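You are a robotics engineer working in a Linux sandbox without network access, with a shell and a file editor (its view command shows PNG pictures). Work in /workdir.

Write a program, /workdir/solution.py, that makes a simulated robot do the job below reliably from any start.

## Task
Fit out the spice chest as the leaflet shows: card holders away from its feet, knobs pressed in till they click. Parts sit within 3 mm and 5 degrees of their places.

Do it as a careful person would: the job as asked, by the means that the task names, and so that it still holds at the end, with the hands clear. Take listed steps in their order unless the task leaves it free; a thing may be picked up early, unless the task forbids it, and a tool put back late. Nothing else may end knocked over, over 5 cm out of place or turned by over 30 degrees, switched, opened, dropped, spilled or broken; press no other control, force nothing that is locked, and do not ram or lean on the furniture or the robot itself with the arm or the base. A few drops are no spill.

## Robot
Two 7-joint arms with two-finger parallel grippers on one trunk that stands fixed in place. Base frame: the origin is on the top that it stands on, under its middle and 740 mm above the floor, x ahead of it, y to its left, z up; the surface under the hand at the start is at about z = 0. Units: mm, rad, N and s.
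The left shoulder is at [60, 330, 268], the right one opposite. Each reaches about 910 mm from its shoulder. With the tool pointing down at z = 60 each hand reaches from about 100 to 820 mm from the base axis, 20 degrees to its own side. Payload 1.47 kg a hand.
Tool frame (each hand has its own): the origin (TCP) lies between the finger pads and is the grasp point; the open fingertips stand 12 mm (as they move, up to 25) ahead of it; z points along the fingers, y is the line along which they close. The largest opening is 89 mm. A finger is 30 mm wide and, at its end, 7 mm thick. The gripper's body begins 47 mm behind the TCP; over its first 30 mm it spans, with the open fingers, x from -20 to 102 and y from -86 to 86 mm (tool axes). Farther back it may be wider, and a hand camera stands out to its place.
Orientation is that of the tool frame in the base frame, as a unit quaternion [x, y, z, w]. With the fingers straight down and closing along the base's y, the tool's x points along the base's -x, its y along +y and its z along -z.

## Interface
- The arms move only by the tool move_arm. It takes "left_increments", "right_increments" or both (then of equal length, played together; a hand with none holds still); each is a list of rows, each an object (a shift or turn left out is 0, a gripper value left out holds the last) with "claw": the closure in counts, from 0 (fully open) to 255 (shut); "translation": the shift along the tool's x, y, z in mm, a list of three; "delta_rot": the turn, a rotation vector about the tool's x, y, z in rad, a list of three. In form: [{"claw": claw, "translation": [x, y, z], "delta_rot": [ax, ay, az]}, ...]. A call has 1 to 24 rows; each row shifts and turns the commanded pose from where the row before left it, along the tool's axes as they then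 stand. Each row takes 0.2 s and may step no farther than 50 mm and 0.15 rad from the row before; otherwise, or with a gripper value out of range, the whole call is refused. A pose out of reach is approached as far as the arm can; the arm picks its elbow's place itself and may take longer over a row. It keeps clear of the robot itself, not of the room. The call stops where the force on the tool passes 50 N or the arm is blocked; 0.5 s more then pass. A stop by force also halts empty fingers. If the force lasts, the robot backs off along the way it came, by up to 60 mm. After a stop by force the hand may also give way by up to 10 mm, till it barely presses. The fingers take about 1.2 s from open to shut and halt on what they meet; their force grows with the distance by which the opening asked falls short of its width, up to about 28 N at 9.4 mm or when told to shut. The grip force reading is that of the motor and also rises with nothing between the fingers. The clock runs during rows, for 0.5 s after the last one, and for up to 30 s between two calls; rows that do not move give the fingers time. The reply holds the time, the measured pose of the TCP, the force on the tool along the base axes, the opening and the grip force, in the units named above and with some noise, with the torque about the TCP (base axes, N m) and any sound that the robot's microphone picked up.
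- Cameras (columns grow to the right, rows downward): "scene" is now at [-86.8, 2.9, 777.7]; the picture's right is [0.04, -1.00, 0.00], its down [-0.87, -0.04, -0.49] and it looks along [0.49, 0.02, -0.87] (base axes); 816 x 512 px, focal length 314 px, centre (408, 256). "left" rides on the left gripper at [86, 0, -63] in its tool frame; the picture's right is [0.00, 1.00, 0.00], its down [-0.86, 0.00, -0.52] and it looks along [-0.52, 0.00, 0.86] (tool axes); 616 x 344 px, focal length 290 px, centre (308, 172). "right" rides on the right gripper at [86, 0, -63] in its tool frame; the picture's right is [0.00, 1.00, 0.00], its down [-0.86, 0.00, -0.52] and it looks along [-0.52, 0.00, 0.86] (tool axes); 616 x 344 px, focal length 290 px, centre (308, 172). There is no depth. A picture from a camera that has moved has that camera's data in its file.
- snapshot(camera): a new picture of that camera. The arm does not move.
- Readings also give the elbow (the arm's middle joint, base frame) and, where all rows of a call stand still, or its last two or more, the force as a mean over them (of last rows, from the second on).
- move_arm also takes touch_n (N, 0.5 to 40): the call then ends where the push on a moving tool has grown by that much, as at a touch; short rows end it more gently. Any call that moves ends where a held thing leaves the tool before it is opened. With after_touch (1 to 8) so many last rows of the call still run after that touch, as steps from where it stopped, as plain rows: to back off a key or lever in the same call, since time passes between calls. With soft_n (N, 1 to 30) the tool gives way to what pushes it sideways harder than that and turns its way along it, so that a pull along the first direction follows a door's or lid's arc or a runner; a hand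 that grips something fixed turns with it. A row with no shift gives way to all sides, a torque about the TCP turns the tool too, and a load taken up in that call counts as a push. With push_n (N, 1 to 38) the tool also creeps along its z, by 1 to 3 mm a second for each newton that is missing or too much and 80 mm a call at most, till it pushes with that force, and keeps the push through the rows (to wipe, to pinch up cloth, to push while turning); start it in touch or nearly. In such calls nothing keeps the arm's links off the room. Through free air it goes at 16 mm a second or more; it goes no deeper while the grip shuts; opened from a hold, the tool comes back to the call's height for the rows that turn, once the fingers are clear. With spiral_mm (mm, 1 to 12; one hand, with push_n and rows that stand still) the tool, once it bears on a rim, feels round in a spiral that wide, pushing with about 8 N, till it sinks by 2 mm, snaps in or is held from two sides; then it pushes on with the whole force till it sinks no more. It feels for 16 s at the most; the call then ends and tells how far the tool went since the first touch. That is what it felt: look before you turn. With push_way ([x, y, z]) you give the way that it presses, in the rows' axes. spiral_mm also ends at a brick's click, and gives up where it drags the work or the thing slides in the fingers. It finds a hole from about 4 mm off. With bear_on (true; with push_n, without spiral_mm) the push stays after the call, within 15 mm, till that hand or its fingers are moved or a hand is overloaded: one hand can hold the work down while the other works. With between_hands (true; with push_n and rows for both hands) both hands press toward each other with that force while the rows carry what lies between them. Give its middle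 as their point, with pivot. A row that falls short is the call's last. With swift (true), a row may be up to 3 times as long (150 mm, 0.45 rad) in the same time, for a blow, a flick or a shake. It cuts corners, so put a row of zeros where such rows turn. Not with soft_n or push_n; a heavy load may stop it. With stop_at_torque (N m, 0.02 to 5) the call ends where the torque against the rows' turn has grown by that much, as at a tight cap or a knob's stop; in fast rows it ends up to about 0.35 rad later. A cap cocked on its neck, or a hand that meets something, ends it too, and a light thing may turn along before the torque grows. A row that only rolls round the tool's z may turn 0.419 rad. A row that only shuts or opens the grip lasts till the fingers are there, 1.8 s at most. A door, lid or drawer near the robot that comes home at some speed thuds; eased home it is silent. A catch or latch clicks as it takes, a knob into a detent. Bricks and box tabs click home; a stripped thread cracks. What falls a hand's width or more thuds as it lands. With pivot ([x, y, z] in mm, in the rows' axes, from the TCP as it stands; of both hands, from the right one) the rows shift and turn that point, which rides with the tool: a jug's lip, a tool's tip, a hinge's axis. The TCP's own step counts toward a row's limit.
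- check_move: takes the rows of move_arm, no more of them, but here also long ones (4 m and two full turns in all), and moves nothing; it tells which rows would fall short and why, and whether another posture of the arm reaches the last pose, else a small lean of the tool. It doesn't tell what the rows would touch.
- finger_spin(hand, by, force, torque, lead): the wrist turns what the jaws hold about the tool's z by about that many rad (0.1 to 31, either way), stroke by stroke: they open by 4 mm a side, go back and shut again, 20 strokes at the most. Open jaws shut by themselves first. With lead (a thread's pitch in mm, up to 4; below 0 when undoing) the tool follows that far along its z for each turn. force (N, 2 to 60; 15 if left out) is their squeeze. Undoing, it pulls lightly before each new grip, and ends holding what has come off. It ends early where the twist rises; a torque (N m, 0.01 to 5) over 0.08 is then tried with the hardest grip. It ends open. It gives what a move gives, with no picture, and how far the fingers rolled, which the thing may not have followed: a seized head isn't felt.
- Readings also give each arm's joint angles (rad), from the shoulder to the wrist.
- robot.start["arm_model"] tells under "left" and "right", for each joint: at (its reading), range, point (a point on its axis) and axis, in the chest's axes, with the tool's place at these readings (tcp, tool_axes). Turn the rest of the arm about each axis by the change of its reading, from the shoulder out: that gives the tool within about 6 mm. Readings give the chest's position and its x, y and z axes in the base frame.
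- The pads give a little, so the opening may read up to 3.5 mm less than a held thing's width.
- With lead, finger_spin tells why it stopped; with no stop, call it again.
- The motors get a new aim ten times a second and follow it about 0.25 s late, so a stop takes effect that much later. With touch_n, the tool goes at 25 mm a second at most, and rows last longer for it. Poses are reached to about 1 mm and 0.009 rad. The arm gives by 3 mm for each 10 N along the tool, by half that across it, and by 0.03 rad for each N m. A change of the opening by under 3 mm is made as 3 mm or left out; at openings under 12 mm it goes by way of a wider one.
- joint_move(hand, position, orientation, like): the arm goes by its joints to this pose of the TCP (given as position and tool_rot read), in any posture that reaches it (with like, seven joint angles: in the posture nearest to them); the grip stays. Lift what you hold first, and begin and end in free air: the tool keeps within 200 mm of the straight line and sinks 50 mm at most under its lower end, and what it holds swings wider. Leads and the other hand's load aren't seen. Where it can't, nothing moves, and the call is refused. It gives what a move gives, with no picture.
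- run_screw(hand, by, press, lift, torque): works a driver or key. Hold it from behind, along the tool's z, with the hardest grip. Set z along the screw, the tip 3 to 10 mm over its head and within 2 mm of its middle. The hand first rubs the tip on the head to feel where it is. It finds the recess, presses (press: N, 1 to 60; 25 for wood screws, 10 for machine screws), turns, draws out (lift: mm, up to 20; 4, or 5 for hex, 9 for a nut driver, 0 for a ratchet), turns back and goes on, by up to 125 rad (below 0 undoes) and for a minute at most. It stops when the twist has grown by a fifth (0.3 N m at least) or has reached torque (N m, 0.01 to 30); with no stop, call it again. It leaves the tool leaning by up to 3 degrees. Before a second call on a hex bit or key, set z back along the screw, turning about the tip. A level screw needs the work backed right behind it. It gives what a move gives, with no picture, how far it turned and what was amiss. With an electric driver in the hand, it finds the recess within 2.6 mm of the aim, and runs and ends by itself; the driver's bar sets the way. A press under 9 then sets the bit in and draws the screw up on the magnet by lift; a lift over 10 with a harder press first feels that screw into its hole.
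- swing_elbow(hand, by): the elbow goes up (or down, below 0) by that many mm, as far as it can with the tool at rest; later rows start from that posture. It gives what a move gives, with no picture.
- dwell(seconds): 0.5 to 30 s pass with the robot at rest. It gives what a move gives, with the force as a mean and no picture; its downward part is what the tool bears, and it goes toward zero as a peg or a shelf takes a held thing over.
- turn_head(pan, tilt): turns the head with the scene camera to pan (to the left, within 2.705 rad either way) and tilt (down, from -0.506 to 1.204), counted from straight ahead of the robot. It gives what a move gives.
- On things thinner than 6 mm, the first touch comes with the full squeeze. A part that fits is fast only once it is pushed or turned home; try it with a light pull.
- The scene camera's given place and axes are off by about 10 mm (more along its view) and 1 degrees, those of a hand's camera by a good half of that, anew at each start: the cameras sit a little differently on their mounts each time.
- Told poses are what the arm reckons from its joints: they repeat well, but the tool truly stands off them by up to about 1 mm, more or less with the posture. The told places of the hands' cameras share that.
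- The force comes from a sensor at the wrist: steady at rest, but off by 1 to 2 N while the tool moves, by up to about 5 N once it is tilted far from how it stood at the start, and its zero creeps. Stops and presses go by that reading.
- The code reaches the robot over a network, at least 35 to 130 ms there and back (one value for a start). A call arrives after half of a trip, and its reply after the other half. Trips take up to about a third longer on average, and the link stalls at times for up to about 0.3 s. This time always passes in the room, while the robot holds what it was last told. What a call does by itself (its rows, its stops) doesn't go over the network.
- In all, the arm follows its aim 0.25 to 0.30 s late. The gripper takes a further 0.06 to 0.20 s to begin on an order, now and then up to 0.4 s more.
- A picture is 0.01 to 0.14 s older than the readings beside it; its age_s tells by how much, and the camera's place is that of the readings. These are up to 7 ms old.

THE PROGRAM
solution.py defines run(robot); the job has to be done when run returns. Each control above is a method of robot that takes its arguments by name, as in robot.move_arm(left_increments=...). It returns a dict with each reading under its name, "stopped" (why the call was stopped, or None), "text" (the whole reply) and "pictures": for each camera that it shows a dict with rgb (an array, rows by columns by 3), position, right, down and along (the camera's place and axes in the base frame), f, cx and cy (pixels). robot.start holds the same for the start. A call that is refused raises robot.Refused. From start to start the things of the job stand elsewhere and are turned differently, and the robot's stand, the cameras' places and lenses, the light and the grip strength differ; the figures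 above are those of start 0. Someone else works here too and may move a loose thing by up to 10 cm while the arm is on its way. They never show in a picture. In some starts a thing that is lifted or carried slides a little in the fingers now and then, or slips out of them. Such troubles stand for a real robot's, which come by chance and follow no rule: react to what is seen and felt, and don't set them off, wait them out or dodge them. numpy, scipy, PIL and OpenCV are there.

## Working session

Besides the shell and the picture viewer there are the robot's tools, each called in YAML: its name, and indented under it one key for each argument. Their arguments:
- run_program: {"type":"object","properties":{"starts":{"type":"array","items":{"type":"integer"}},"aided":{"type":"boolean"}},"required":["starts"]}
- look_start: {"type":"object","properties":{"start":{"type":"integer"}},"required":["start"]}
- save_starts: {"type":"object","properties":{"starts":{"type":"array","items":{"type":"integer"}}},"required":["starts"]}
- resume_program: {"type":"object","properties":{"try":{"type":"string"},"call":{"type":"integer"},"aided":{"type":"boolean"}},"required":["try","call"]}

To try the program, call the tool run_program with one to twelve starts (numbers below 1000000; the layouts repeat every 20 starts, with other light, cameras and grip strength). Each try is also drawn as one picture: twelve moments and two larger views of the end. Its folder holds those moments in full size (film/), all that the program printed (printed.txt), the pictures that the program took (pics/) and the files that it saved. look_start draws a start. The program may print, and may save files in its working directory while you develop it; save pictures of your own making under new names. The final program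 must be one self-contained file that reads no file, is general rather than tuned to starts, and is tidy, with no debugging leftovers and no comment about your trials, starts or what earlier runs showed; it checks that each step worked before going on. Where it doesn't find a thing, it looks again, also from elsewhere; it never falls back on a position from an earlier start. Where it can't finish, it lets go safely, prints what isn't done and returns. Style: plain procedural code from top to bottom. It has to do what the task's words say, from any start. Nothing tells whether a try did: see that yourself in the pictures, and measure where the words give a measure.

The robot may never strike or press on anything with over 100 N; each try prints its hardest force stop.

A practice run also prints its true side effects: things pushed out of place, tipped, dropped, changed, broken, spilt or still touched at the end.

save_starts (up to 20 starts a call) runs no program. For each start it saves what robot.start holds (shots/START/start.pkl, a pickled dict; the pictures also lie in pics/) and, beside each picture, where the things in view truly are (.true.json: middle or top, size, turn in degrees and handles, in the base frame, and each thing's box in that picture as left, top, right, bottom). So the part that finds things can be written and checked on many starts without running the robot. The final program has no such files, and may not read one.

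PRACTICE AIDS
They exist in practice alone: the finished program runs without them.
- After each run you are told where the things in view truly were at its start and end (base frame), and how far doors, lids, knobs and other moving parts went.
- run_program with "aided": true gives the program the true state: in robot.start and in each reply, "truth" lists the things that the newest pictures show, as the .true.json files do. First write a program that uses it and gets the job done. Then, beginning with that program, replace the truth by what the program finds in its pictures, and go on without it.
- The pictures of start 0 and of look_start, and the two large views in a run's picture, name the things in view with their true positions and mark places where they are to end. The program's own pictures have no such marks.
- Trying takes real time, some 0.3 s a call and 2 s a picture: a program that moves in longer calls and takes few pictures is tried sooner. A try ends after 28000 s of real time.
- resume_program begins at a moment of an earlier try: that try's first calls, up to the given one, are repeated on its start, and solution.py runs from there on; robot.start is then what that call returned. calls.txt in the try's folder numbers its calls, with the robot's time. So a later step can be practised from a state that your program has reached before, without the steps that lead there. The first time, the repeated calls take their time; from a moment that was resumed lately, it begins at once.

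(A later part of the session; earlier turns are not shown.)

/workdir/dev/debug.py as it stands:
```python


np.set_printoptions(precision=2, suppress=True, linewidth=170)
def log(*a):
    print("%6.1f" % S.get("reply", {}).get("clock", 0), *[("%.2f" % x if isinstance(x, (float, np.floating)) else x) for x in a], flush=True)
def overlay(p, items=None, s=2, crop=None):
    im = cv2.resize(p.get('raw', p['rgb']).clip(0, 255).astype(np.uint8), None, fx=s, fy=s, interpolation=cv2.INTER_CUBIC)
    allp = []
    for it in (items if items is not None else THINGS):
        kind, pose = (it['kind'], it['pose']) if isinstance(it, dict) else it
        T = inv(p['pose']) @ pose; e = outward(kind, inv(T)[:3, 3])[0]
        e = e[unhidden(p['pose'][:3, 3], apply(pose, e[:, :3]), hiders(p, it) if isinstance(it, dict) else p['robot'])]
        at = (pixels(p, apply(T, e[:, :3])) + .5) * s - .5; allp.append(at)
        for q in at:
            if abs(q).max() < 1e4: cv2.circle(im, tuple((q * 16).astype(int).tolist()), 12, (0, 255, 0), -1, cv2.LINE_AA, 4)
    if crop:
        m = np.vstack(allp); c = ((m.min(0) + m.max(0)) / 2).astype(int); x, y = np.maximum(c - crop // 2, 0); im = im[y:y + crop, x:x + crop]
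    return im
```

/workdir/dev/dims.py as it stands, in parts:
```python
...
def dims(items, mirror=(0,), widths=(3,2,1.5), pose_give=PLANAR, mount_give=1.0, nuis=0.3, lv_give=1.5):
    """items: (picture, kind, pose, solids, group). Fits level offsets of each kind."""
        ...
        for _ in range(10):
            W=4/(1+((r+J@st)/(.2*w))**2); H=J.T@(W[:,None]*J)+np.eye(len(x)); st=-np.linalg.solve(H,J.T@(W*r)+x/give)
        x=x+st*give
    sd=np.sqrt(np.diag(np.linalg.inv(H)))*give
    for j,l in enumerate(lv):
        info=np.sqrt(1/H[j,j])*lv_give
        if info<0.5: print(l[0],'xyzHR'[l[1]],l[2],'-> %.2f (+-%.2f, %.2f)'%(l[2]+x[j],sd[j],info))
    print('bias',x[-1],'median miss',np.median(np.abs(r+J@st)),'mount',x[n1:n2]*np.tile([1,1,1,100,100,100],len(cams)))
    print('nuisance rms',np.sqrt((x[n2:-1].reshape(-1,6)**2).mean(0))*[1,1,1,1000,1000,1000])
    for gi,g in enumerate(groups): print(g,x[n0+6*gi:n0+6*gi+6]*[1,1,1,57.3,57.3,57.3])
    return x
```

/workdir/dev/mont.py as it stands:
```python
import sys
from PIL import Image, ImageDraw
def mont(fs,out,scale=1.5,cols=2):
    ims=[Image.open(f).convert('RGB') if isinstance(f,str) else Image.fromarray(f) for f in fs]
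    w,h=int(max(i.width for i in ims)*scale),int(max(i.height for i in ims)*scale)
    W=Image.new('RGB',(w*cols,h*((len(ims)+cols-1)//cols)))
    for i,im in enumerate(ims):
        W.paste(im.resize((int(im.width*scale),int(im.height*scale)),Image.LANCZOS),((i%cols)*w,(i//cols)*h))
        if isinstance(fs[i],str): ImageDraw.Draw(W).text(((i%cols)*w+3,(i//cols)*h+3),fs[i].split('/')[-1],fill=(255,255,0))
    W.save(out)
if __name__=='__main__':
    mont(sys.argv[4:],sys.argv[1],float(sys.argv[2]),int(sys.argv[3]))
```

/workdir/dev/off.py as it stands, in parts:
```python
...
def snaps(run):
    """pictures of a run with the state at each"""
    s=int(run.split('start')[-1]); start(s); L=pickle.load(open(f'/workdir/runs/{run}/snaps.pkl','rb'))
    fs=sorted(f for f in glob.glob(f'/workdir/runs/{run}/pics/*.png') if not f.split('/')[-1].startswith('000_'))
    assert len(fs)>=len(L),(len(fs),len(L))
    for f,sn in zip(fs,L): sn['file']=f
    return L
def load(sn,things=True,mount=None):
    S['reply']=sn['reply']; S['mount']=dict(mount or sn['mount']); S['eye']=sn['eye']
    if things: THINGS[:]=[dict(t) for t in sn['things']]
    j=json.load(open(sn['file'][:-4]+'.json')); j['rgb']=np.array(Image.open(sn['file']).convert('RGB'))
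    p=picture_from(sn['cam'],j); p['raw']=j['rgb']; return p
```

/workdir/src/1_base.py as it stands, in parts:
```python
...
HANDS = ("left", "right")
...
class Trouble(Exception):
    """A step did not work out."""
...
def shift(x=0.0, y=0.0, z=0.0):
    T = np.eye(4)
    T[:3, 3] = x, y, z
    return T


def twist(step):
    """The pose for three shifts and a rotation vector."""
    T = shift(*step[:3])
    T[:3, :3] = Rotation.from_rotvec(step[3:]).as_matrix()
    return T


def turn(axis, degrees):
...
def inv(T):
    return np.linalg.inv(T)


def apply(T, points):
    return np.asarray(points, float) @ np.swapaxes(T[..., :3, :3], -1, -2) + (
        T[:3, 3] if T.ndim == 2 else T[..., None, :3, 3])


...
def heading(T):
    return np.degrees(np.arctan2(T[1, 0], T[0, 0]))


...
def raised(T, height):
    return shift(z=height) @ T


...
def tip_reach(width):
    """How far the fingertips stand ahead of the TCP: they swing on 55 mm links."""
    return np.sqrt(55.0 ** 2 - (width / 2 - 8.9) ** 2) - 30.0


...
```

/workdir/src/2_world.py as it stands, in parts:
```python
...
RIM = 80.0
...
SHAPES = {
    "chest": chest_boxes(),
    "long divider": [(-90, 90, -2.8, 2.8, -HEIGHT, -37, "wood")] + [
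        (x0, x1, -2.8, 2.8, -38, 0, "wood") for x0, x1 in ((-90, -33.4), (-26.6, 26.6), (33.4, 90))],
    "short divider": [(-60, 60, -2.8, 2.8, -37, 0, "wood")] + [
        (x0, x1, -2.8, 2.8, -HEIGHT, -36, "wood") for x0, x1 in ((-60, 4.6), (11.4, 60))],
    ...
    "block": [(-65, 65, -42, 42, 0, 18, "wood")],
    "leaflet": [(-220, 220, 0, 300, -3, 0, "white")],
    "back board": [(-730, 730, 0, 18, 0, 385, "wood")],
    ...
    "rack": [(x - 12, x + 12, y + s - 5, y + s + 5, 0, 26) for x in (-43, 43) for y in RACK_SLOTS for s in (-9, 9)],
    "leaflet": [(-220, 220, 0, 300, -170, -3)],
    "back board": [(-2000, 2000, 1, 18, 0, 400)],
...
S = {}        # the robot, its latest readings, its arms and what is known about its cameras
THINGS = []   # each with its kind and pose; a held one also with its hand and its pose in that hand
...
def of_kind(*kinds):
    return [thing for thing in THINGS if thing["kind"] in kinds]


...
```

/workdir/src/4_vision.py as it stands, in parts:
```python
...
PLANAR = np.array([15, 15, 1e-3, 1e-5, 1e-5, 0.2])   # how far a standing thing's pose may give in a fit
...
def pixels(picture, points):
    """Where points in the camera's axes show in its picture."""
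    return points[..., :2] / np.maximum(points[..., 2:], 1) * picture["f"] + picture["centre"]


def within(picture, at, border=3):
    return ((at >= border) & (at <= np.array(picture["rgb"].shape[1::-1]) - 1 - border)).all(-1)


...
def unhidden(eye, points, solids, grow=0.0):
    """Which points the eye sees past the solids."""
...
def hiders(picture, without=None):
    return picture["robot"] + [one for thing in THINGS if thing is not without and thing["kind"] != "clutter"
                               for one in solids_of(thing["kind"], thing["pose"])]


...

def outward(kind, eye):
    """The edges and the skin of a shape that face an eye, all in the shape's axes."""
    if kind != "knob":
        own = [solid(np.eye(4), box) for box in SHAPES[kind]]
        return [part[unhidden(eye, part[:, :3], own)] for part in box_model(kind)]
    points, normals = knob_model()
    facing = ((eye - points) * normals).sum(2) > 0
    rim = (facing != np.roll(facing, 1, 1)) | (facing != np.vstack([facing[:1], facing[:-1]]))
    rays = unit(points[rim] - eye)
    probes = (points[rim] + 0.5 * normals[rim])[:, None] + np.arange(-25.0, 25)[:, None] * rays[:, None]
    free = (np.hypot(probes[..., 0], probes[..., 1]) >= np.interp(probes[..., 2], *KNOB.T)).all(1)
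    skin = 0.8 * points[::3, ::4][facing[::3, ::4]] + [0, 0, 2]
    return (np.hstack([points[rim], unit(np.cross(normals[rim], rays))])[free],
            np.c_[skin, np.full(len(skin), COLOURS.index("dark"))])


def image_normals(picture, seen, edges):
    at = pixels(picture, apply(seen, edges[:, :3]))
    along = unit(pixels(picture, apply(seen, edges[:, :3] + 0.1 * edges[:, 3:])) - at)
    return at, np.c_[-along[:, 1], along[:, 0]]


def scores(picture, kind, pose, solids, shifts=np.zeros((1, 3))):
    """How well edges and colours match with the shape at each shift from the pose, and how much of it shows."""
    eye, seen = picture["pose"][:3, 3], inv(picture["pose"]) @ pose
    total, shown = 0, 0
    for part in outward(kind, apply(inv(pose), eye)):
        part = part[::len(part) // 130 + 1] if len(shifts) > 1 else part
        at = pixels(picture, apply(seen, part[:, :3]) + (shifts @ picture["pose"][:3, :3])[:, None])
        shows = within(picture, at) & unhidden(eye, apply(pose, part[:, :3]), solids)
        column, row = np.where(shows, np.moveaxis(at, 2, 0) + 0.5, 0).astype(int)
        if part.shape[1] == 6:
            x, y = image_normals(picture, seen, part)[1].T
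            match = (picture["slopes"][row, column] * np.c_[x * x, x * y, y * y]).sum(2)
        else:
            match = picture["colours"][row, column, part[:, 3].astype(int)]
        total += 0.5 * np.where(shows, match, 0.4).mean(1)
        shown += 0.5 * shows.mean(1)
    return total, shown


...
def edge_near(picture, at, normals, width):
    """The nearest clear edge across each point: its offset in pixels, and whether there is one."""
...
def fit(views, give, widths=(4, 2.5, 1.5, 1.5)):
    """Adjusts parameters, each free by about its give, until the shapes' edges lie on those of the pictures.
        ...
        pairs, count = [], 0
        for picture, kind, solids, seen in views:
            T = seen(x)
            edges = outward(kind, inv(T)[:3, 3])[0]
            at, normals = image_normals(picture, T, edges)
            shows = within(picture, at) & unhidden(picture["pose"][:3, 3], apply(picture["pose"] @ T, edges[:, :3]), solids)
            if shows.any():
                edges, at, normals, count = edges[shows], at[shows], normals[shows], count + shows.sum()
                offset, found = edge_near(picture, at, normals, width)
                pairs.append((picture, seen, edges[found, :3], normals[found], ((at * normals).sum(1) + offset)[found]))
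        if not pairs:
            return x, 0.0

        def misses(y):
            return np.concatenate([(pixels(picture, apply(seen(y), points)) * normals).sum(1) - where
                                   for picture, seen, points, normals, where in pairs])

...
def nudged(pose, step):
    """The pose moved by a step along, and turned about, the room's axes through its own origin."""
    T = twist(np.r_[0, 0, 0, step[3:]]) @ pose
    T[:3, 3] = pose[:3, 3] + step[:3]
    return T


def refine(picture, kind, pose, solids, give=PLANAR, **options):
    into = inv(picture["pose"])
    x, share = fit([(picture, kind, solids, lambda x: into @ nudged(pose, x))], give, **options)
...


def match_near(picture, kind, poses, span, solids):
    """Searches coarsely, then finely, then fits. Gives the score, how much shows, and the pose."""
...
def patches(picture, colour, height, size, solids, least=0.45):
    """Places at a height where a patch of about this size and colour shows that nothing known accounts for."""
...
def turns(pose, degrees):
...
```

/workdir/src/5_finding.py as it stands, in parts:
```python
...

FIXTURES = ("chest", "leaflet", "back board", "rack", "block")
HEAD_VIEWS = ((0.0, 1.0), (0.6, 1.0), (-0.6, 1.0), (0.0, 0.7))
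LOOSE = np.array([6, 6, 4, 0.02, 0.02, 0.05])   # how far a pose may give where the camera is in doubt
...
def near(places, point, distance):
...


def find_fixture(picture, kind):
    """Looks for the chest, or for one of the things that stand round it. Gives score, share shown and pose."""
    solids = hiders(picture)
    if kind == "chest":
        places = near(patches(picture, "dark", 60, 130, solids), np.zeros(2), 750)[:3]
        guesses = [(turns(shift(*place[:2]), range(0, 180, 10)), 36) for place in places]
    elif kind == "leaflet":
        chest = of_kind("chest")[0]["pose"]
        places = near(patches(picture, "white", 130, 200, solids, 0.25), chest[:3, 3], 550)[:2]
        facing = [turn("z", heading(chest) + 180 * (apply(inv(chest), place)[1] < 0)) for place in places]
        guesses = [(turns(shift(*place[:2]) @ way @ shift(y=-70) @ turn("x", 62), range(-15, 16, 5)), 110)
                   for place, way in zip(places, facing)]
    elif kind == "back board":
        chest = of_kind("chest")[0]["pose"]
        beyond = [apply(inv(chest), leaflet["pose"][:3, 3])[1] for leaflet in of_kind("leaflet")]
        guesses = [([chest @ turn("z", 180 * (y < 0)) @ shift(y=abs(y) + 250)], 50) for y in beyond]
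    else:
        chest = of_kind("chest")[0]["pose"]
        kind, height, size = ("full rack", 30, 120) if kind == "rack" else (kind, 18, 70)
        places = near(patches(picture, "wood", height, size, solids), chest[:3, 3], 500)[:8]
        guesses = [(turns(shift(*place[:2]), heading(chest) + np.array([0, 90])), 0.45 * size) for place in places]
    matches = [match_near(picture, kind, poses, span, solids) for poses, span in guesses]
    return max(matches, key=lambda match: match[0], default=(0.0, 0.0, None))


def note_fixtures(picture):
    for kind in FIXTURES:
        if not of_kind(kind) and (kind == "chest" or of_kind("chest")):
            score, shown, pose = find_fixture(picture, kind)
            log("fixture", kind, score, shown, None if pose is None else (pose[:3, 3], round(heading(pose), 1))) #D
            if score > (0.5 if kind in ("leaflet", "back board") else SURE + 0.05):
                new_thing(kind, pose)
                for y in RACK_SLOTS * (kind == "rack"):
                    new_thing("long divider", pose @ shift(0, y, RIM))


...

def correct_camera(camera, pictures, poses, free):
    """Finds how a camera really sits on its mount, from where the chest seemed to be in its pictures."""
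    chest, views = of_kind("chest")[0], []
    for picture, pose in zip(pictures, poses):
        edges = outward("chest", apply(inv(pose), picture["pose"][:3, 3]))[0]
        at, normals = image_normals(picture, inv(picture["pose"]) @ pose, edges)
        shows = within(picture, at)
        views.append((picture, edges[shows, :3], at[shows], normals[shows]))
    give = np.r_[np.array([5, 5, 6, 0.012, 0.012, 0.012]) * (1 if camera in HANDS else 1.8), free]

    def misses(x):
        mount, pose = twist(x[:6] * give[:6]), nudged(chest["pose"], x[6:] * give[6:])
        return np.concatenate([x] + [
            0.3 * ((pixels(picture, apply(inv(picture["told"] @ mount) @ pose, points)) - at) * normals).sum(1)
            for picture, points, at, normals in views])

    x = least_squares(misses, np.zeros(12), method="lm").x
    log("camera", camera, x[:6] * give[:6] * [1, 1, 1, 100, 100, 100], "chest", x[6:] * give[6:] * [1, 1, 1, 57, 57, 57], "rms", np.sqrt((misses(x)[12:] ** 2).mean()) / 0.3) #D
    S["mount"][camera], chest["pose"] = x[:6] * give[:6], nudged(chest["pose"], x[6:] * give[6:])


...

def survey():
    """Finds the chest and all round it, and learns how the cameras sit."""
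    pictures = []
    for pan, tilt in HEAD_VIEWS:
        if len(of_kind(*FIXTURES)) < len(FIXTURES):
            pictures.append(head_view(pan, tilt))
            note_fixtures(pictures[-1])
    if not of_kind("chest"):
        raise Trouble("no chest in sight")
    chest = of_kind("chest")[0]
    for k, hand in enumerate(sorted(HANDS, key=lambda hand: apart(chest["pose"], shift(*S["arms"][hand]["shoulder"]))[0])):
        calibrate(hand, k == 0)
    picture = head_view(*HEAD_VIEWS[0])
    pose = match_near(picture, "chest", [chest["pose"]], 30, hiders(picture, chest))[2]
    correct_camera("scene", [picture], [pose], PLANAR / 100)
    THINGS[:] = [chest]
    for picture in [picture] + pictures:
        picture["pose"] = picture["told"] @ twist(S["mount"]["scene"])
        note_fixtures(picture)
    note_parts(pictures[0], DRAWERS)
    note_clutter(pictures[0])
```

View /workdir/pics/a.png

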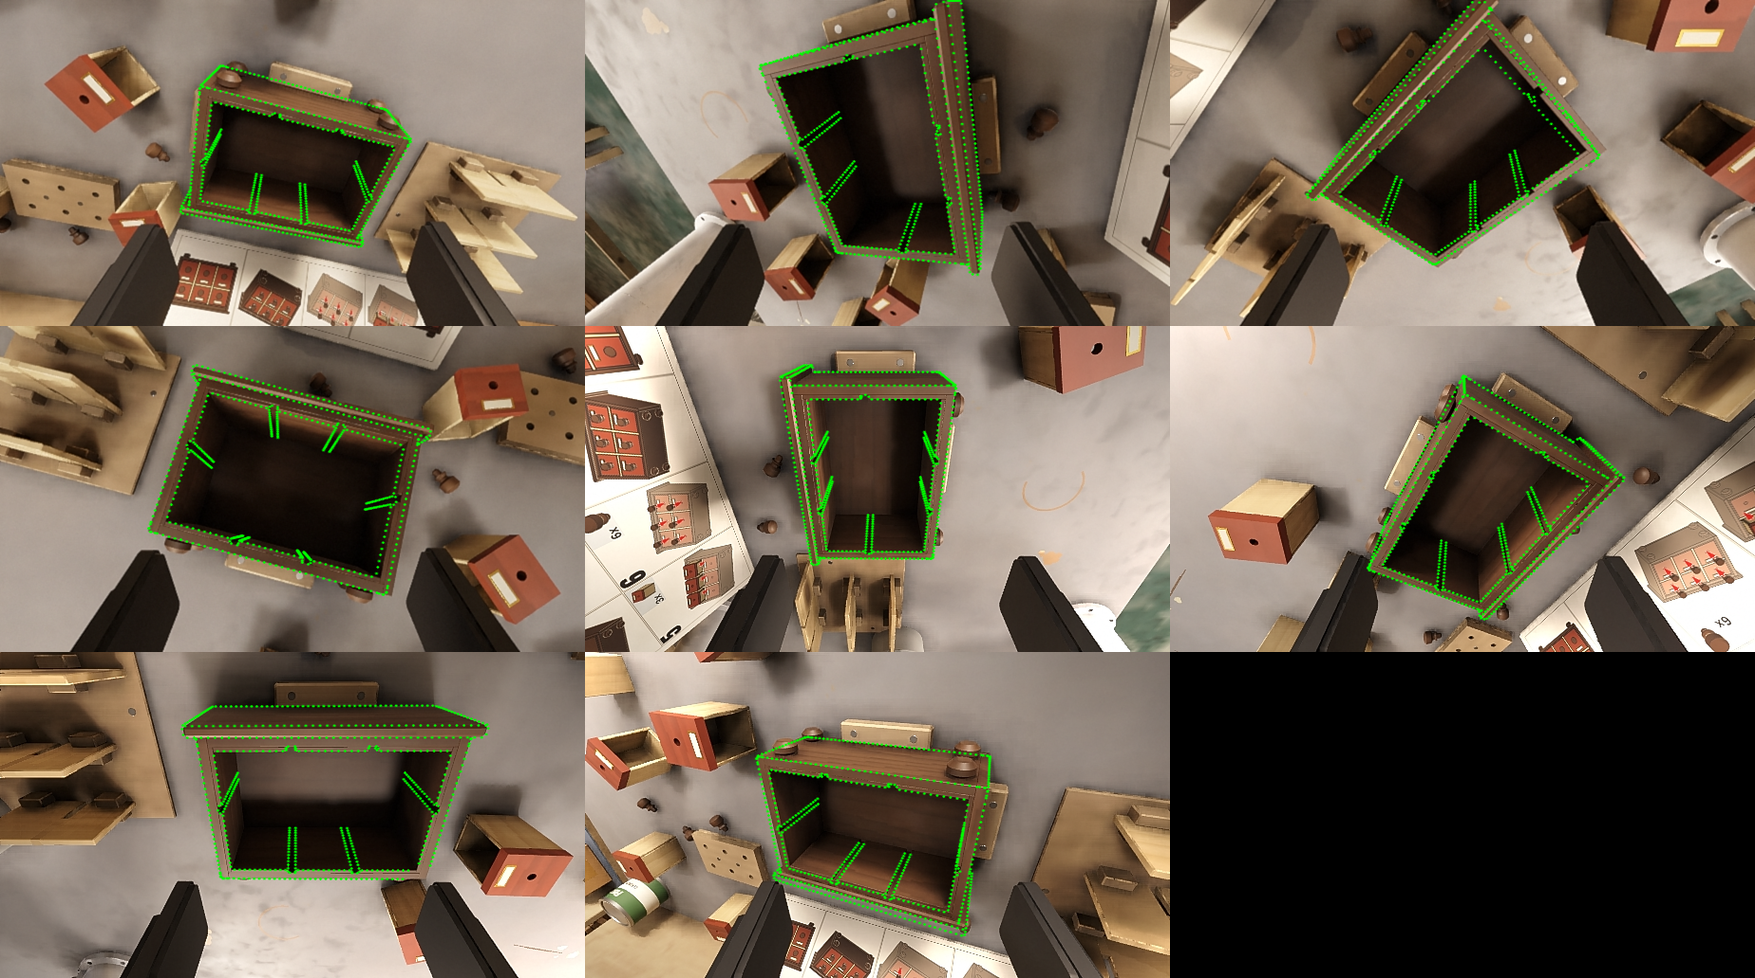

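```bash
cd /workdir && python3 - <<'E'
p='src/4_vision.py'; s=open(p).read()
s=s.replace('''    total, shown = 0, 0
''','''    total, shown = 1, 0
''').replace('''        total += 0.5 * np.where(shows, match, 0.4).mean(1)
''','''        total *= np.sqrt(np.where(shows, match, 0.4).mean(1).clip(0))
''')
open(p,'w').write(s)
p='src/2_world.py'; s=open(p).read()
s=s.replace('"leaflet": [(-220, 220, 0, 300, -3, 0, "white")]','"leaflet": [(-210, 210, 0, 297, -3, 0, "white")]').replace('"leaflet": [(-220, 220, 0, 300, -170, -3)]','"leaflet": [(-210, 210, 0, 297, -170, -3)]')
open(p,'w').write(s)
p='src/5_finding.py'; s=open(p).read()
a=s.index('def find_fixture'); b=s.index('def note_fixtures')
s=s[:a]+'''def find_fixture(picture, kind):
    """Looks for the chest, or for one of the things that stand round it. Gives score, share shown and pose."""
    solids = hiders(picture)
    chest = next((thing["pose"] for thing in of_kind("chest")), None)
    if kind == "chest":
        places = near(patches(picture, "dark", 60, 130, solids), np.zeros(2), 750)[:3]
        guesses = [(turns(shift(*place[:2]), range(0, 180, 10)), 36) for place in places]
    elif kind == "back board":
        guesses = [([chest @ turn("z", side) @ shift(y=y) for y in range(350, 700, 100)], 60) for side in (0, 90, 180, 270)]
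    elif kind == "leaflet":
        stands = [board["pose"] @ shift(x, -250) @ turn("x", 62) for board in of_kind("back board") for x in range(-240, 241, 120)]
        guesses = [(turns(stand, range(-15, 16, 3)), 66) for stand in stands]
    else:
        kind, height, size = ("full rack", 30, 120) if kind == "rack" else (kind, 18, 70)
        places = near(patches(picture, "wood", height, size, solids), chest[:3, 3], 500)[:8]
        guesses = [(turns(shift(*place[:2]), heading(chest) + np.array([0, 90])), 0.45 * size) for place in places]
    matches = [match_near(picture, kind, poses, span, solids) for poses, span in guesses]
    return max(matches, key=lambda match: match[0], default=(0.0, 0.0, None))


'''+s[b:]
s=s.replace('FIXTURES = ("chest", "leaflet", "back board", "rack", "block")','FIXTURES = ("chest", "back board", "leaflet", "rack", "block")')
a=s.index('def correct_camera'); b=s.index('def survey')
s=s[:a]+'''def locate_chest(picture, pose, span, heights=(0, 3, -3, 6, -6)):
    """Where the chest seems to be in one picture: the share of its edges that were found, and its pose."""
    solids = hiders(picture, of_kind("chest")[0])
    best = (0.0, pose)
    for height in heights:
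        if best[0] < 0.8:
            guess = match_near(picture, "chest", [raised(pose, height)], span, solids)[2]
            best = max(best, refine(picture, "chest", guess, solids, LOOSE)[::-1], key=lambda match: match[0])
    return best


def correct_camera(camera, pictures, poses, free):
    """Finds how a camera really sits on its mount, from where the chest seemed to be in its pictures."""
    chest = of_kind("chest")[0]
    give = np.r_[np.array([5, 5, 6, 0.012, 0.012, 0.012]) * (1 if camera in HANDS else 1.8), free]
    corners = list(itertools.product((-98, 98), (-65, 71), (0, RIM)))

    def seen(picture, x):
        return inv(picture["told"] @ twist(x[:6])) @ nudged(chest["pose"], x[6:])

    def misses(x):
        return np.concatenate([x] + [2 * (pixels(picture, apply(seen(picture, x * give), corners))
                                          - pixels(picture, apply(inv(picture["pose"]) @ pose, corners))).ravel()
                                     for picture, pose in zip(pictures, poses)])

    rough = least_squares(misses, np.zeros(12), loss="soft_l1").x * give
    x, share = fit([(picture, "chest", hiders(picture, chest), lambda x, picture=picture: seen(picture, rough + x))
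                    for picture in pictures], give / 2, (2.5, 1.5, 1.5))
    log("camera", camera, (rough + x)[:6] * [1, 1, 1, 100, 100, 100], "chest", (rough + x)[6:] * [1, 1, 1, 57, 57, 57], "share", share, x[:3]) #D
    S["mount"][camera], chest["pose"] = (rough + x)[:6], nudged(chest["pose"], (rough + x)[6:])


def calibrate(hand, first):
    """Looks at the chest from several sides. The first hand to do so also tells at which end its feet are."""
    chest, pictures, matches = of_kind("chest")[0], [], []
    flips = [np.eye(4), shift(y=6) @ turn("z", 180)][:1 + first]
    for distance in (280, 240, 240, 240, 280, 320, 260):
        if len(matches) < 4:
            pictures.append(view_of(apply(chest["pose"], [0, 0, 60]), distance, [hand], pictures, chest))
            found = [locate_chest(pictures[-1], chest["pose"] @ flip, 30) for flip in flips]
            log("   chest view", hand, np.array([f[0] for f in found])) #D
            if max(share for share, _ in found) > 0.65:
                matches.append((pictures[-1], found))
    if len(matches) < 2:
        raise Trouble(f"the {hand} hand's camera does not show the chest")
    way = int(np.argmax(np.sum([[share for share, _ in found] for _, found in matches], 0)))
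    chest["pose"] = chest["pose"] @ flips[way]
    correct_camera(hand, [picture for picture, _ in matches], [found[way][1] for _, found in matches],
                   PLANAR if first else PLANAR / 25)


'''+s[b:]
s=s.replace('''    pose = match_near(picture, "chest", [chest["pose"]], 30, hiders(picture, chest))[2]
    correct_camera("scene", [picture], [pose], PLANAR / 100)''','''    correct_camera("scene", [picture], [locate_chest(picture, chest["pose"], 36)[1]], PLANAR / 100)''')
open(p,'w').write(s)
E
cat > dev/t4.py <<'E'
exec(open('/workdir/dev/off.py').read())
ims=[]
for r in ('015_start0','015_start2','015_start6'):
    L=snaps(r); s=int(r.split('start')[1]); print(r)
    p=load(L[0]); THINGS.clear(); note_fixtures(p); ims.append(overlay(p,None,1.3)[40:560,200:860])
    hs=[sn for sn in L if sn['cam']!='scene'][:8]; it=iter(hs)
    def view_of(*a): return load(next(it),False,S['mount'])
    t=time.time()
    try:
        calibrate(hs[0]['cam'],True); it=iter(hs[4:]); calibrate(hs[4]['cam'],False)
    except StopIteration: print('ran out')
    T=of_kind('chest')[0]['pose']; print(T[:3,3],heading(T),time.time()-t)
mont(ims,'/workdir/pics/a.png',.9,3)
E
python3 dev/t4.py
```

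```text
015_start0
   8.8 fixture chest 0.76 1.00 (array([455.3 , 190.81,  -0.  ]), np.float64(44.6))
   8.8 fixture back board 0.70 0.92 (array([ 741.05, -147.86,    0.  ]), np.float64(-135.2))
   8.8 fixture leaflet 0.72 1.00 (array([655.17, 106.41,   0.  ]), np.float64(-137.8))
   8.8 fixture rack 0.75 0.90 (array([658.96, 357.15,   0.  ]), np.float64(45.5))
   8.8 fixture block 0.86 1.00 (array([ 359.59, -110.11,    0.  ]), np.float64(45.0))
  12.9    chest view left [0.63 0.84]
  16.4    chest view left [0.67 0.8 ]
  23.0    chest view left [0.66 0.79]
  25.2    chest view left [0.69 0.84]
  25.2 camera left [-0.59 -7.21 -0.02  0.03 -0.46  2.03] chest [ -0.73 -10.11  -0.     0.     0.    -0.2 ] share 0.71 [ 0.12 -0.86 -0.08]
  33.3    chest view right [0.81]
  37.2    chest view right [0.9]
  41.0    chest view right [0.91]
  43.2    chest view right [0.83]
  43.2 camera right [-1.17  1.21  5.89  0.1   0.83  0.2 ] chest [ 1.06  0.76 -0.    0.    0.    0.94] share 0.81 [-0.12 -0.29  0.02]
[451.42 185.74  -0.  ] -134.6914125013446 4.8651158809661865
015_start2
   8.8 fixture chest 0.71 1.00 (array([380.04,  25.33,  -0.  ]), np.float64(1.8))
   8.8 fixture back board 0.64 0.75 (array([384.61, 440.77,  -0.  ]), np.float64(-0.6))
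   8.8 fixture leaflet 0.69 0.98 (array([392.67, 229.73,   0.  ]), np.float64(3.2))
   8.8 fixture rack 0.74 0.89 (array([137.24,  69.56,  -0.  ]), np.float64(0.2))
   8.8 fixture block 0.88 1.00 (array([658.2 , 177.34,  -0.  ]), np.float64(-0.4))
  20.4    chest view left [0.89 0.66]
  29.5    chest view left [0.79 0.68]
  36.2    chest view left [0.88 0.6 ]
  44.6    chest view left [0.84 0.49]
  44.6 camera left [-4.92 -2.28 -5.03  0.95 -1.75  1.36] chest [21.02 11.01 -0.   -0.   -0.   -2.71] share 0.80 [0.88 0.06 0.04]
  53.1    chest view right [0.86]
  57.3    chest view right [0.84]
  60.0    chest view right [0.85]
  67.2    chest view right [0.74]
  67.2 camera right [ 1.68 -5.25  1.79 -1.25  1.17 -1.84] chest [-1.11  0.81  0.   -0.    0.    1.79] share 0.74 [ 0.7  -0.18 -0.18]
[399.94  37.15  -0.  ] 0.8896864761614061 5.07815146446228
015_start6
   8.5 fixture chest 0.70 0.84 (array([259.26, 290.33,  -0.  ]), np.float64(90.3))
   8.5 fixture back board 0.65 0.83 (array([700.54, 291.83,   0.  ]), np.float64(-88.1))
   8.5 fixture leaflet 0.63 1.00 (array([461.85, 348.9 ,  -0.  ]), np.float64(-89.8))
   8.5 fixture rack 0.72 0.79 (array([284.59, 551.44,  -0.  ]), np.float64(89.9))
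   8.5 fixture block 0.90 1.00 (array([403.93,  11.99,   0.  ]), np.float64(90.3))
  14.8    chest view left [0.44 0.86]
  17.9    chest view left [0.71 0.82]
  24.0    chest view left [0.63 0.84]
  26.6    chest view left [0.67 0.89]
  26.6 camera left [ 3.39 -1.09  1.76  1.1  -0.51 -0.49] chest [-16.74   9.88  -0.    -0.    -0.    -0.48] share 0.82 [ 0.16 -0.09 -0.07]
  35.9    chest view right [0.76]
  40.2    chest view right [0.83]
  45.1    chest view right [0.76]
  50.4    chest view right [0.81]
  50.4 camera right [ 6.94  2.61 -1.75 -0.35  0.45 -0.  ] chest [ 0.13 -0.67 -0.   -0.    0.    0.34] share 0.74 [0.4  0.06 0.11]
[236.65 299.5   -0.  ] -89.79791425651658 5.144263982772827
```

View /workdir/pics/a.png

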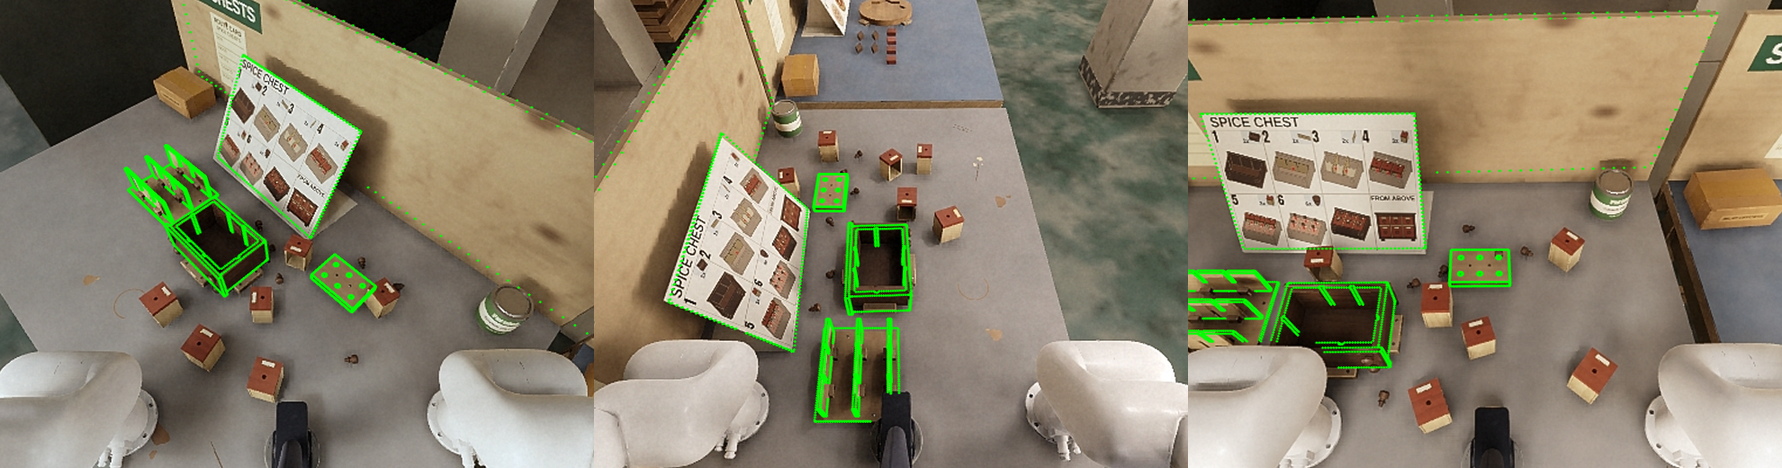

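```bash
cd /workdir && cat > dev/t4.py <<'E'
exec(open('/workdir/dev/off.py').read())
ims=[]
t=tip_reach(88.7); print(t)
SHAPES['fingers']=[(-16,16,*sorted((s*44.35,s*51.35)),-30,t,'grey') for s in (-1,1)]
for r,i in (('015_start6',11),('015_start6',14)):
    L=snaps(r); p=load(L[i]); p['robot']=[]; p['raw']=(255*(p['raw']/255.)**.6).astype(np.uint8)
    im=overlay(p,[('fingers',p['tool'])],4); ims+=[im[800:,300:1000],im[800:,1450:2150]]
mont(ims,'/workdir/pics/a.png',.9,2)
E
python3 dev/t4.py
```

```text
12.051129592437825
```

View /workdir/pics/a.png

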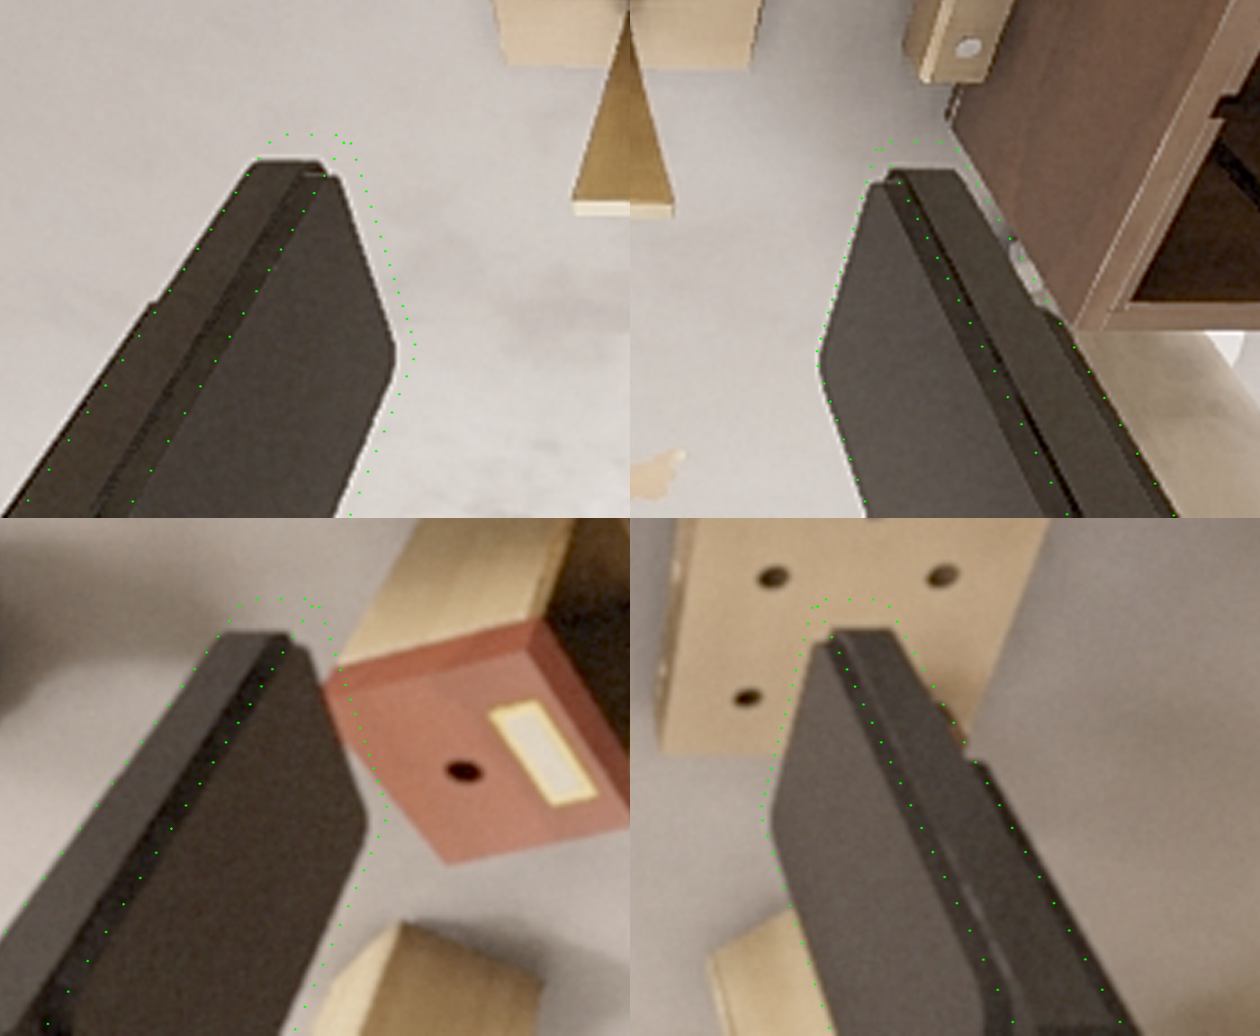

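```bash
cd /workdir && cat > dev/f1.py <<'E'
exec(open('/workdir/dev/off.py').read())
import io,contextlib
def fingers(P):
    y1,z1,x2,y2,x3,y3,x4,z4=P; E=[]
    for s in (-1,1):
        E+=[(x,s*y1,z1,1,0,0) for x in np.linspace(-11,11,12)]
        E+=[(x2,s*y2,z,0,0,1) for z in np.linspace(-18,8,12)]
        E+=[(x3,s*y3,z,0,0,1) for z in np.linspace(1.5,8.5,6)]
        E+=[(x4,s*y,z4,0,1,0) for y in np.linspace(47,50,6)]
    return np.array(E)
P0=np.array([44.35,11.3,-15,44.35,16,51.35,14.5,11.5]); PG=np.array([.3,1,1,.3,1,1,1,1])
runs=sys.argv[1:]; items=[]; fing=[]; mounts=[]; chests=[]
for ri,r in enumerate(runs):
    L=snaps(r); p=load(L[0]); THINGS.clear(); hs=[sn for sn in L if sn['cam']!='scene']
    with contextlib.redirect_stdout(io.StringIO()):
        note_fixtures(p); it=iter(hs)
        def view_of(*a): return load(next(it),False,S['mount'])
        calibrate(hs[0]['cam'],True); it=iter(hs[4:]); calibrate(hs[4]['cam'],False)
    chests.append(of_kind('chest')[0]['pose']); M=dict(S['mount'])
    for h in HANDS:
        mi=len(mounts); mounts.append(M[h])
        for k,sn in enumerate(hs):
            if sn['cam']==h:
                p=load(sn,False,M); fing.append((p,mi,sn['eye'][h]))
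                if k<8: items.append((p,mi,ri,locate_chest(p,chests[-1],6)[1],hiders(p,of_kind('chest')[0])))
nm,nc,ni=len(mounts),len(chests),len(items)
give=np.r_[PG,np.tile([5,5,5,.02,.02,.02],nm),np.tile(PLANAR,nc),np.tile([.4,.4,.4,.0012,.0012,.0012],ni)]
o1=8;o2=o1+6*nm;o3=o2+6*nc
x=np.zeros(len(give))
def mt(x,mi): return twist(mounts[mi]+x[o1+6*mi:o1+6*mi+6])
def cs(x,k):
    p,mi,ri,pose,so=items[k]; return inv(p['told']@mt(x,mi)@twist(x[o3+6*k:o3+6*k+6]))@nudged(chests[ri],x[o2+6*ri:o2+6*ri+6])
cobs=[]
for p,mi,ri,pose,so in items:
    T=inv(p['pose'])@pose; e=outward('chest',inv(T)[:3,3])[0]; at,n=image_normals(p,T,e); sh=within(p,at)&unhidden(p['pose'][:3,3],apply(pose,e[:,:3]),so)
    e,at,n=e[sh],at[sh],n[sh]; off,f=edge_near(p,at,n,1.5); cobs.append((e[f,:3],n[f],((at*n).sum(1)+off)[f]))
for w in (12,8,5,3,2):
    fobs=[]
    for p,mi,eye in fing:
        at,n=image_normals(p,inv(eye@mt(x,mi)),fingers(P0+x[:8])); off,f=edge_near(p,at,n,w); f&=within(p,at); fobs.append((f,n[f],((at*n).sum(1)+off)[f]))
    def res(y):
        F=fingers(P0+y[:8])[:,:3]
        return np.concatenate([(pixels(p,apply(inv(eye@mt(y,mi)),F[f]))*n).sum(1)-wh for (p,mi,eye),(f,n,wh) in zip(fing,fobs)]+[(pixels(items[k][0],apply(cs(y,k),e))*n).sum(1)-wh for k,(e,n,wh) in enumerate(cobs)])
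    r=res(x); J=np.column_stack([(res(x+1e-3*d)-r)*1e3 for d in np.diag(give)]); st=np.zeros(len(x)); nf=sum(o[0].sum() for o in fobs)
    for _ in range(10):
        W=2/(1+((r+J@st)/(.25*w))**2); H=J.T@(W[:,None]*J)+np.eye(len(x)); st=-np.linalg.solve(H,J.T@(W*r)+x/give)
    x=x+st*give; print(w,P0+x[:8],np.median(np.abs((r+J@st)[:nf])),np.median(np.abs((r+J@st)[nf:])))
print('sd',(np.sqrt(np.diag(np.linalg.inv(H)))*give)[:8])
for mi in range(nm): print((mounts[mi]+x[o1+6*mi:o1+6*mi+6])*[1,1,1,100,100,100])
for ri in range(nc): T=nudged(chests[ri],x[o2+6*ri:o2+6*ri+6]); print(T[:3,3],heading(T))
print('nuisance',np.sqrt((x[o3:].reshape(-1,6)**2).mean(0))*[1,1,1,1000,1000,1000])
F=fingers(P0+x[:8])
for mi in range(nm):
    R=np.full((len(fing),len(F)),np.nan)
    for j,((p,m,eye),(f,n,wh)) in enumerate(zip(fing,fobs)):
        if m==mi: R[j,f]=(pixels(p,apply(inv(eye@mt(x,m)),F[f,:3]))*n).sum(1)-wh
    print([round(float(np.nanmedian(R[:,o+a:o+b])),2) for o in (0,36) for a,b in ((0,12),(12,24),(24,30),(30,36))])
E
python3 dev/f1.py 015_start0 015_start2 015_start6
```

```text
12 [ 44.57  10.11 -14.29  44.47  15.47  51.82  14.78  10.2 ] 0.15728756391897425 0.29695049980817734
8 [ 44.47   9.98 -14.27  44.47  15.97  51.48  14.37  10.66] 0.13430510885353775 0.2955724048986049
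5 [ 44.5   10.03 -14.27  44.48  15.89  51.52  14.5   10.54] 0.13378650508472145 0.2939871706687756
3 [ 44.49  10.02 -14.27  44.48  15.92  51.51  14.37  10.68] 0.12747606001095546 0.2888624612721726
2 [ 44.48  10.02 -14.31  44.5   15.97  51.47  14.37  10.7 ] 0.12942433140597198 0.28545283365431046
sd [0.17 0.3  0.4  0.17 0.32 0.22 0.41 0.41]
[-0.7  -6.    0.85  0.56 -0.15  1.14]
[-0.48  2.45  5.9   0.45  0.63  0.86]
[-7.53 -2.55 -5.94  0.76 -0.65 -0.17]
[ 1.92 -4.47  1.78 -1.15  1.05 -0.52]
[ 2.66 -0.65  1.31  1.21 -0.38 -0.72]
[ 7.72  1.62 -1.41 -0.61  0.29  0.27]
[450.85 185.01  -0.  ] -135.11678988410677
[400.38  37.33   0.  ] 0.17130046995490672
[236.97 300.    -0.  ] -89.99224665926023
nuisance [0.43 0.42 0.6  1.41 1.22 0.91]
[0.09, 0.1, -0.1, 0.11, 0.02, -0.05, -0.14, -0.08]
[0.03, -0.06, 0.06, 0.05, -0.05, -0.04, 0.06, 0.1]
[-0.06, -0.15, 0.25, -0.04, 0.02, 0.14, -0.09, -0.04]
[-0.0, 0.08, 0.02, -0.06, -0.03, -0.1, 0.13, 0.11]
[0.01, -0.11, 0.03, 0.01, 0.05, 0.1, -0.15, -0.08]
[0.03, 0.11, -0.05, -0.03, -0.05, -0.13, 0.27, 0.08]
```

```bash
cd /workdir && python3 - <<'E'
p='src/4_vision.py'; s=open(p).read()
s=s.replace('''def outward(kind, eye):
    """The edges and the skin of a shape that face an eye, all in the shape's axes."""
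''','''# Points on the outline of the open fingers, with its direction there, in tool axes.
FINGER_EDGES = np.array([point for s in (-1, 1) for point in (
    [(x, 44.4 * s, 10.2, 1, 0, 0) for x in range(-11, 12)] + [(-14.5, 44.4 * s, z, 0, 0, 1) for z in range(-16, 9)]
    + [(15.8, 51.4 * s, z / 2, 0, 0, 1) for z in range(4, 17)] + [(14.2, y / 4 * s, 10.85, 0, 1, 0) for y in range(188, 200)])])


def outward(kind, eye):
    """The edges and the skin of a shape that face an eye, all in the shape's axes."""
    if kind == "fingers":
        return FINGER_EDGES, None
''')
s=s.replace('''offset, found = edge_near(picture, at, normals, width)''','''offset, found = edge_near(picture, at, normals, width * (3 if kind == "fingers" else 1))''')
open(p,'w').write(s)
p='src/5_finding.py'; s=open(p).read()
s=s.replace('''    x, share = fit([(picture, "chest", hiders(picture, chest), lambda x, picture=picture: seen(picture, rough + x))
                    for picture in pictures], give / 2, (2.5, 1.5, 1.5))
''','''    views = [(picture, "chest", hiders(picture, chest), lambda x, picture=picture: seen(picture, rough + x))
             for picture in pictures]
    if camera in HANDS:
        views += [(picture, "fingers", [], lambda x: inv(S["eye"][camera] @ twist((rough + x)[:6]))) for picture in pictures]
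    x, share = fit(views, give, (4, 3, 3, 2.5, 2.5))
''')
open(p,'w').write(s)
E
sed -i "s/ims.append(overlay.*//; s/^mont.*//" dev/t4.py; cat > dev/t4.py <<'E'
exec(open('/workdir/dev/off.py').read())
import io,contextlib
exec(open('/workdir/dev/dims.py').read())
items=[];ditems=[]
for r in ('015_start0','015_start2','015_start6'):
    L=snaps(r); s=int(r.split('start')[1]); print(r)
    p=load(L[0]); THINGS.clear()
    with contextlib.redirect_stdout(io.StringIO()): note_fixtures(p)
    hs=[sn for sn in L if sn['cam']!='scene']; it=iter(hs)
    def view_of(*a): return load(next(it),False,S['mount'])
    o=io.StringIO()
    with contextlib.redirect_stdout(o): calibrate(hs[0]['cam'],True); it=iter(hs[4:]); calibrate(hs[4]['cam'],False)
    print(''.join(l for l in o.getvalue().splitlines(True) if 'camera' in l),end='')
    T=of_kind('chest')[0]['pose']; print(T[:3,3],heading(T))
    M=dict(S['mount']); pickle.dump((M,T),open(f'/workdir/runs/{r}/cal.pkl','wb'))
    for sn in hs[:8]:
        p=load(sn,False,M); sh,P=locate_chest(p,T,6); items.append((p,'chest',P,hiders(p,of_kind('chest')[0]),len(items)))
x=dims(items,pose_give=np.array([1,1,.3,.002,.002,.003]),mount_give=.01,nuis=.01,widths=(2.5,2,1.5))
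E
python3 dev/t4.py | grep -vE "^[0-9]+ \["
```

```text
015_start0
  25.2 camera left [ 0.06 -5.99  1.14  0.49 -0.7   1.34] chest [ -0.55 -10.38  -0.     0.     0.     0.06] share 0.66 [0.78 0.37 1.08]
  43.2 camera right [-0.33  2.83  6.16  0.74  0.51  0.9 ] chest [ 0.78  1.05 -0.   -0.   -0.    0.24] share 0.79 [0.6  1.28 0.33]
[451.32 185.76  -0.  ] -135.14354872960885
015_start2
  44.6 camera left [-6.97 -2.34 -5.5   0.85 -1.01 -0.01] chest [20.87 11.16  0.   -0.   -0.   -1.82] share 0.79 [-1.17 -0.   -0.42]
  67.2 camera right [ 1.92 -4.05  2.03 -0.82  1.06 -0.53] chest [-0.95  0.76  0.   -0.    0.    0.18] share 0.74 [0.91 1.07 0.04]
[399.96  37.25   0.  ] 0.17227702226669656
015_start6
  26.6 camera left [ 2.42 -0.4   1.63  1.35 -0.16 -0.68] chest [-16.73   9.77  -0.     0.     0.    -0.35] share 0.82 [-0.8  0.6 -0.2]
  50.4 camera right [ 8.05  1.68 -1.02 -0.66  0.03  0.36] chest [ 0.06 -0.5  -0.   -0.    0.   -0.06] share 0.76 [ 1.5  -0.87  0.84]
[236.59 299.57  -0.  ] -90.07506457325066
chest x 26.5 -> 26.48 (+-0.04, 0.02)
chest x 33.5 -> 33.57 (+-0.05, 0.02)
chest x 87 -> 87.21 (+-0.11, 0.01)
chest x 90.5 -> 90.73 (+-0.13, 0.07)
chest x 98 -> 98.07 (+-0.12, 0.01)
chest x 105 -> 104.23 (+-0.13, 0.03)
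chest y -65 -> -64.70 (+-0.21, 0.02)
chest y -57.5 -> -57.66 (+-0.21, 0.05)
chest y -54 -> -54.08 (+-0.21, 0.01)
chest y 7.5 -> 7.55 (+-0.19, 0.03)
chest y 14.5 -> 14.52 (+-0.19, 0.04)
chest y 60 -> 60.16 (+-0.20, 0.02)
chest y 63.5 -> 63.45 (+-0.21, 0.06)
chest y 70.9 -> 71.14 (+-0.20, 0.01)
chest y 79 -> 79.18 (+-0.21, 0.02)
chest z 0 -> 1.22 (+-0.38, 0.14)
chest z 80.0 -> 80.37 (+-0.25, 0.02)
chest z 84 -> 83.11 (+-0.25, 0.02)
bias 0.34822130531362766 median miss 0.21209215764938888 mount [ 0. -0.  0.  0. -0. -0. -0.  0. -0. -0. -0.  0.]
nuisance rms [0. 0. 0. 0. 0. 0.]
```

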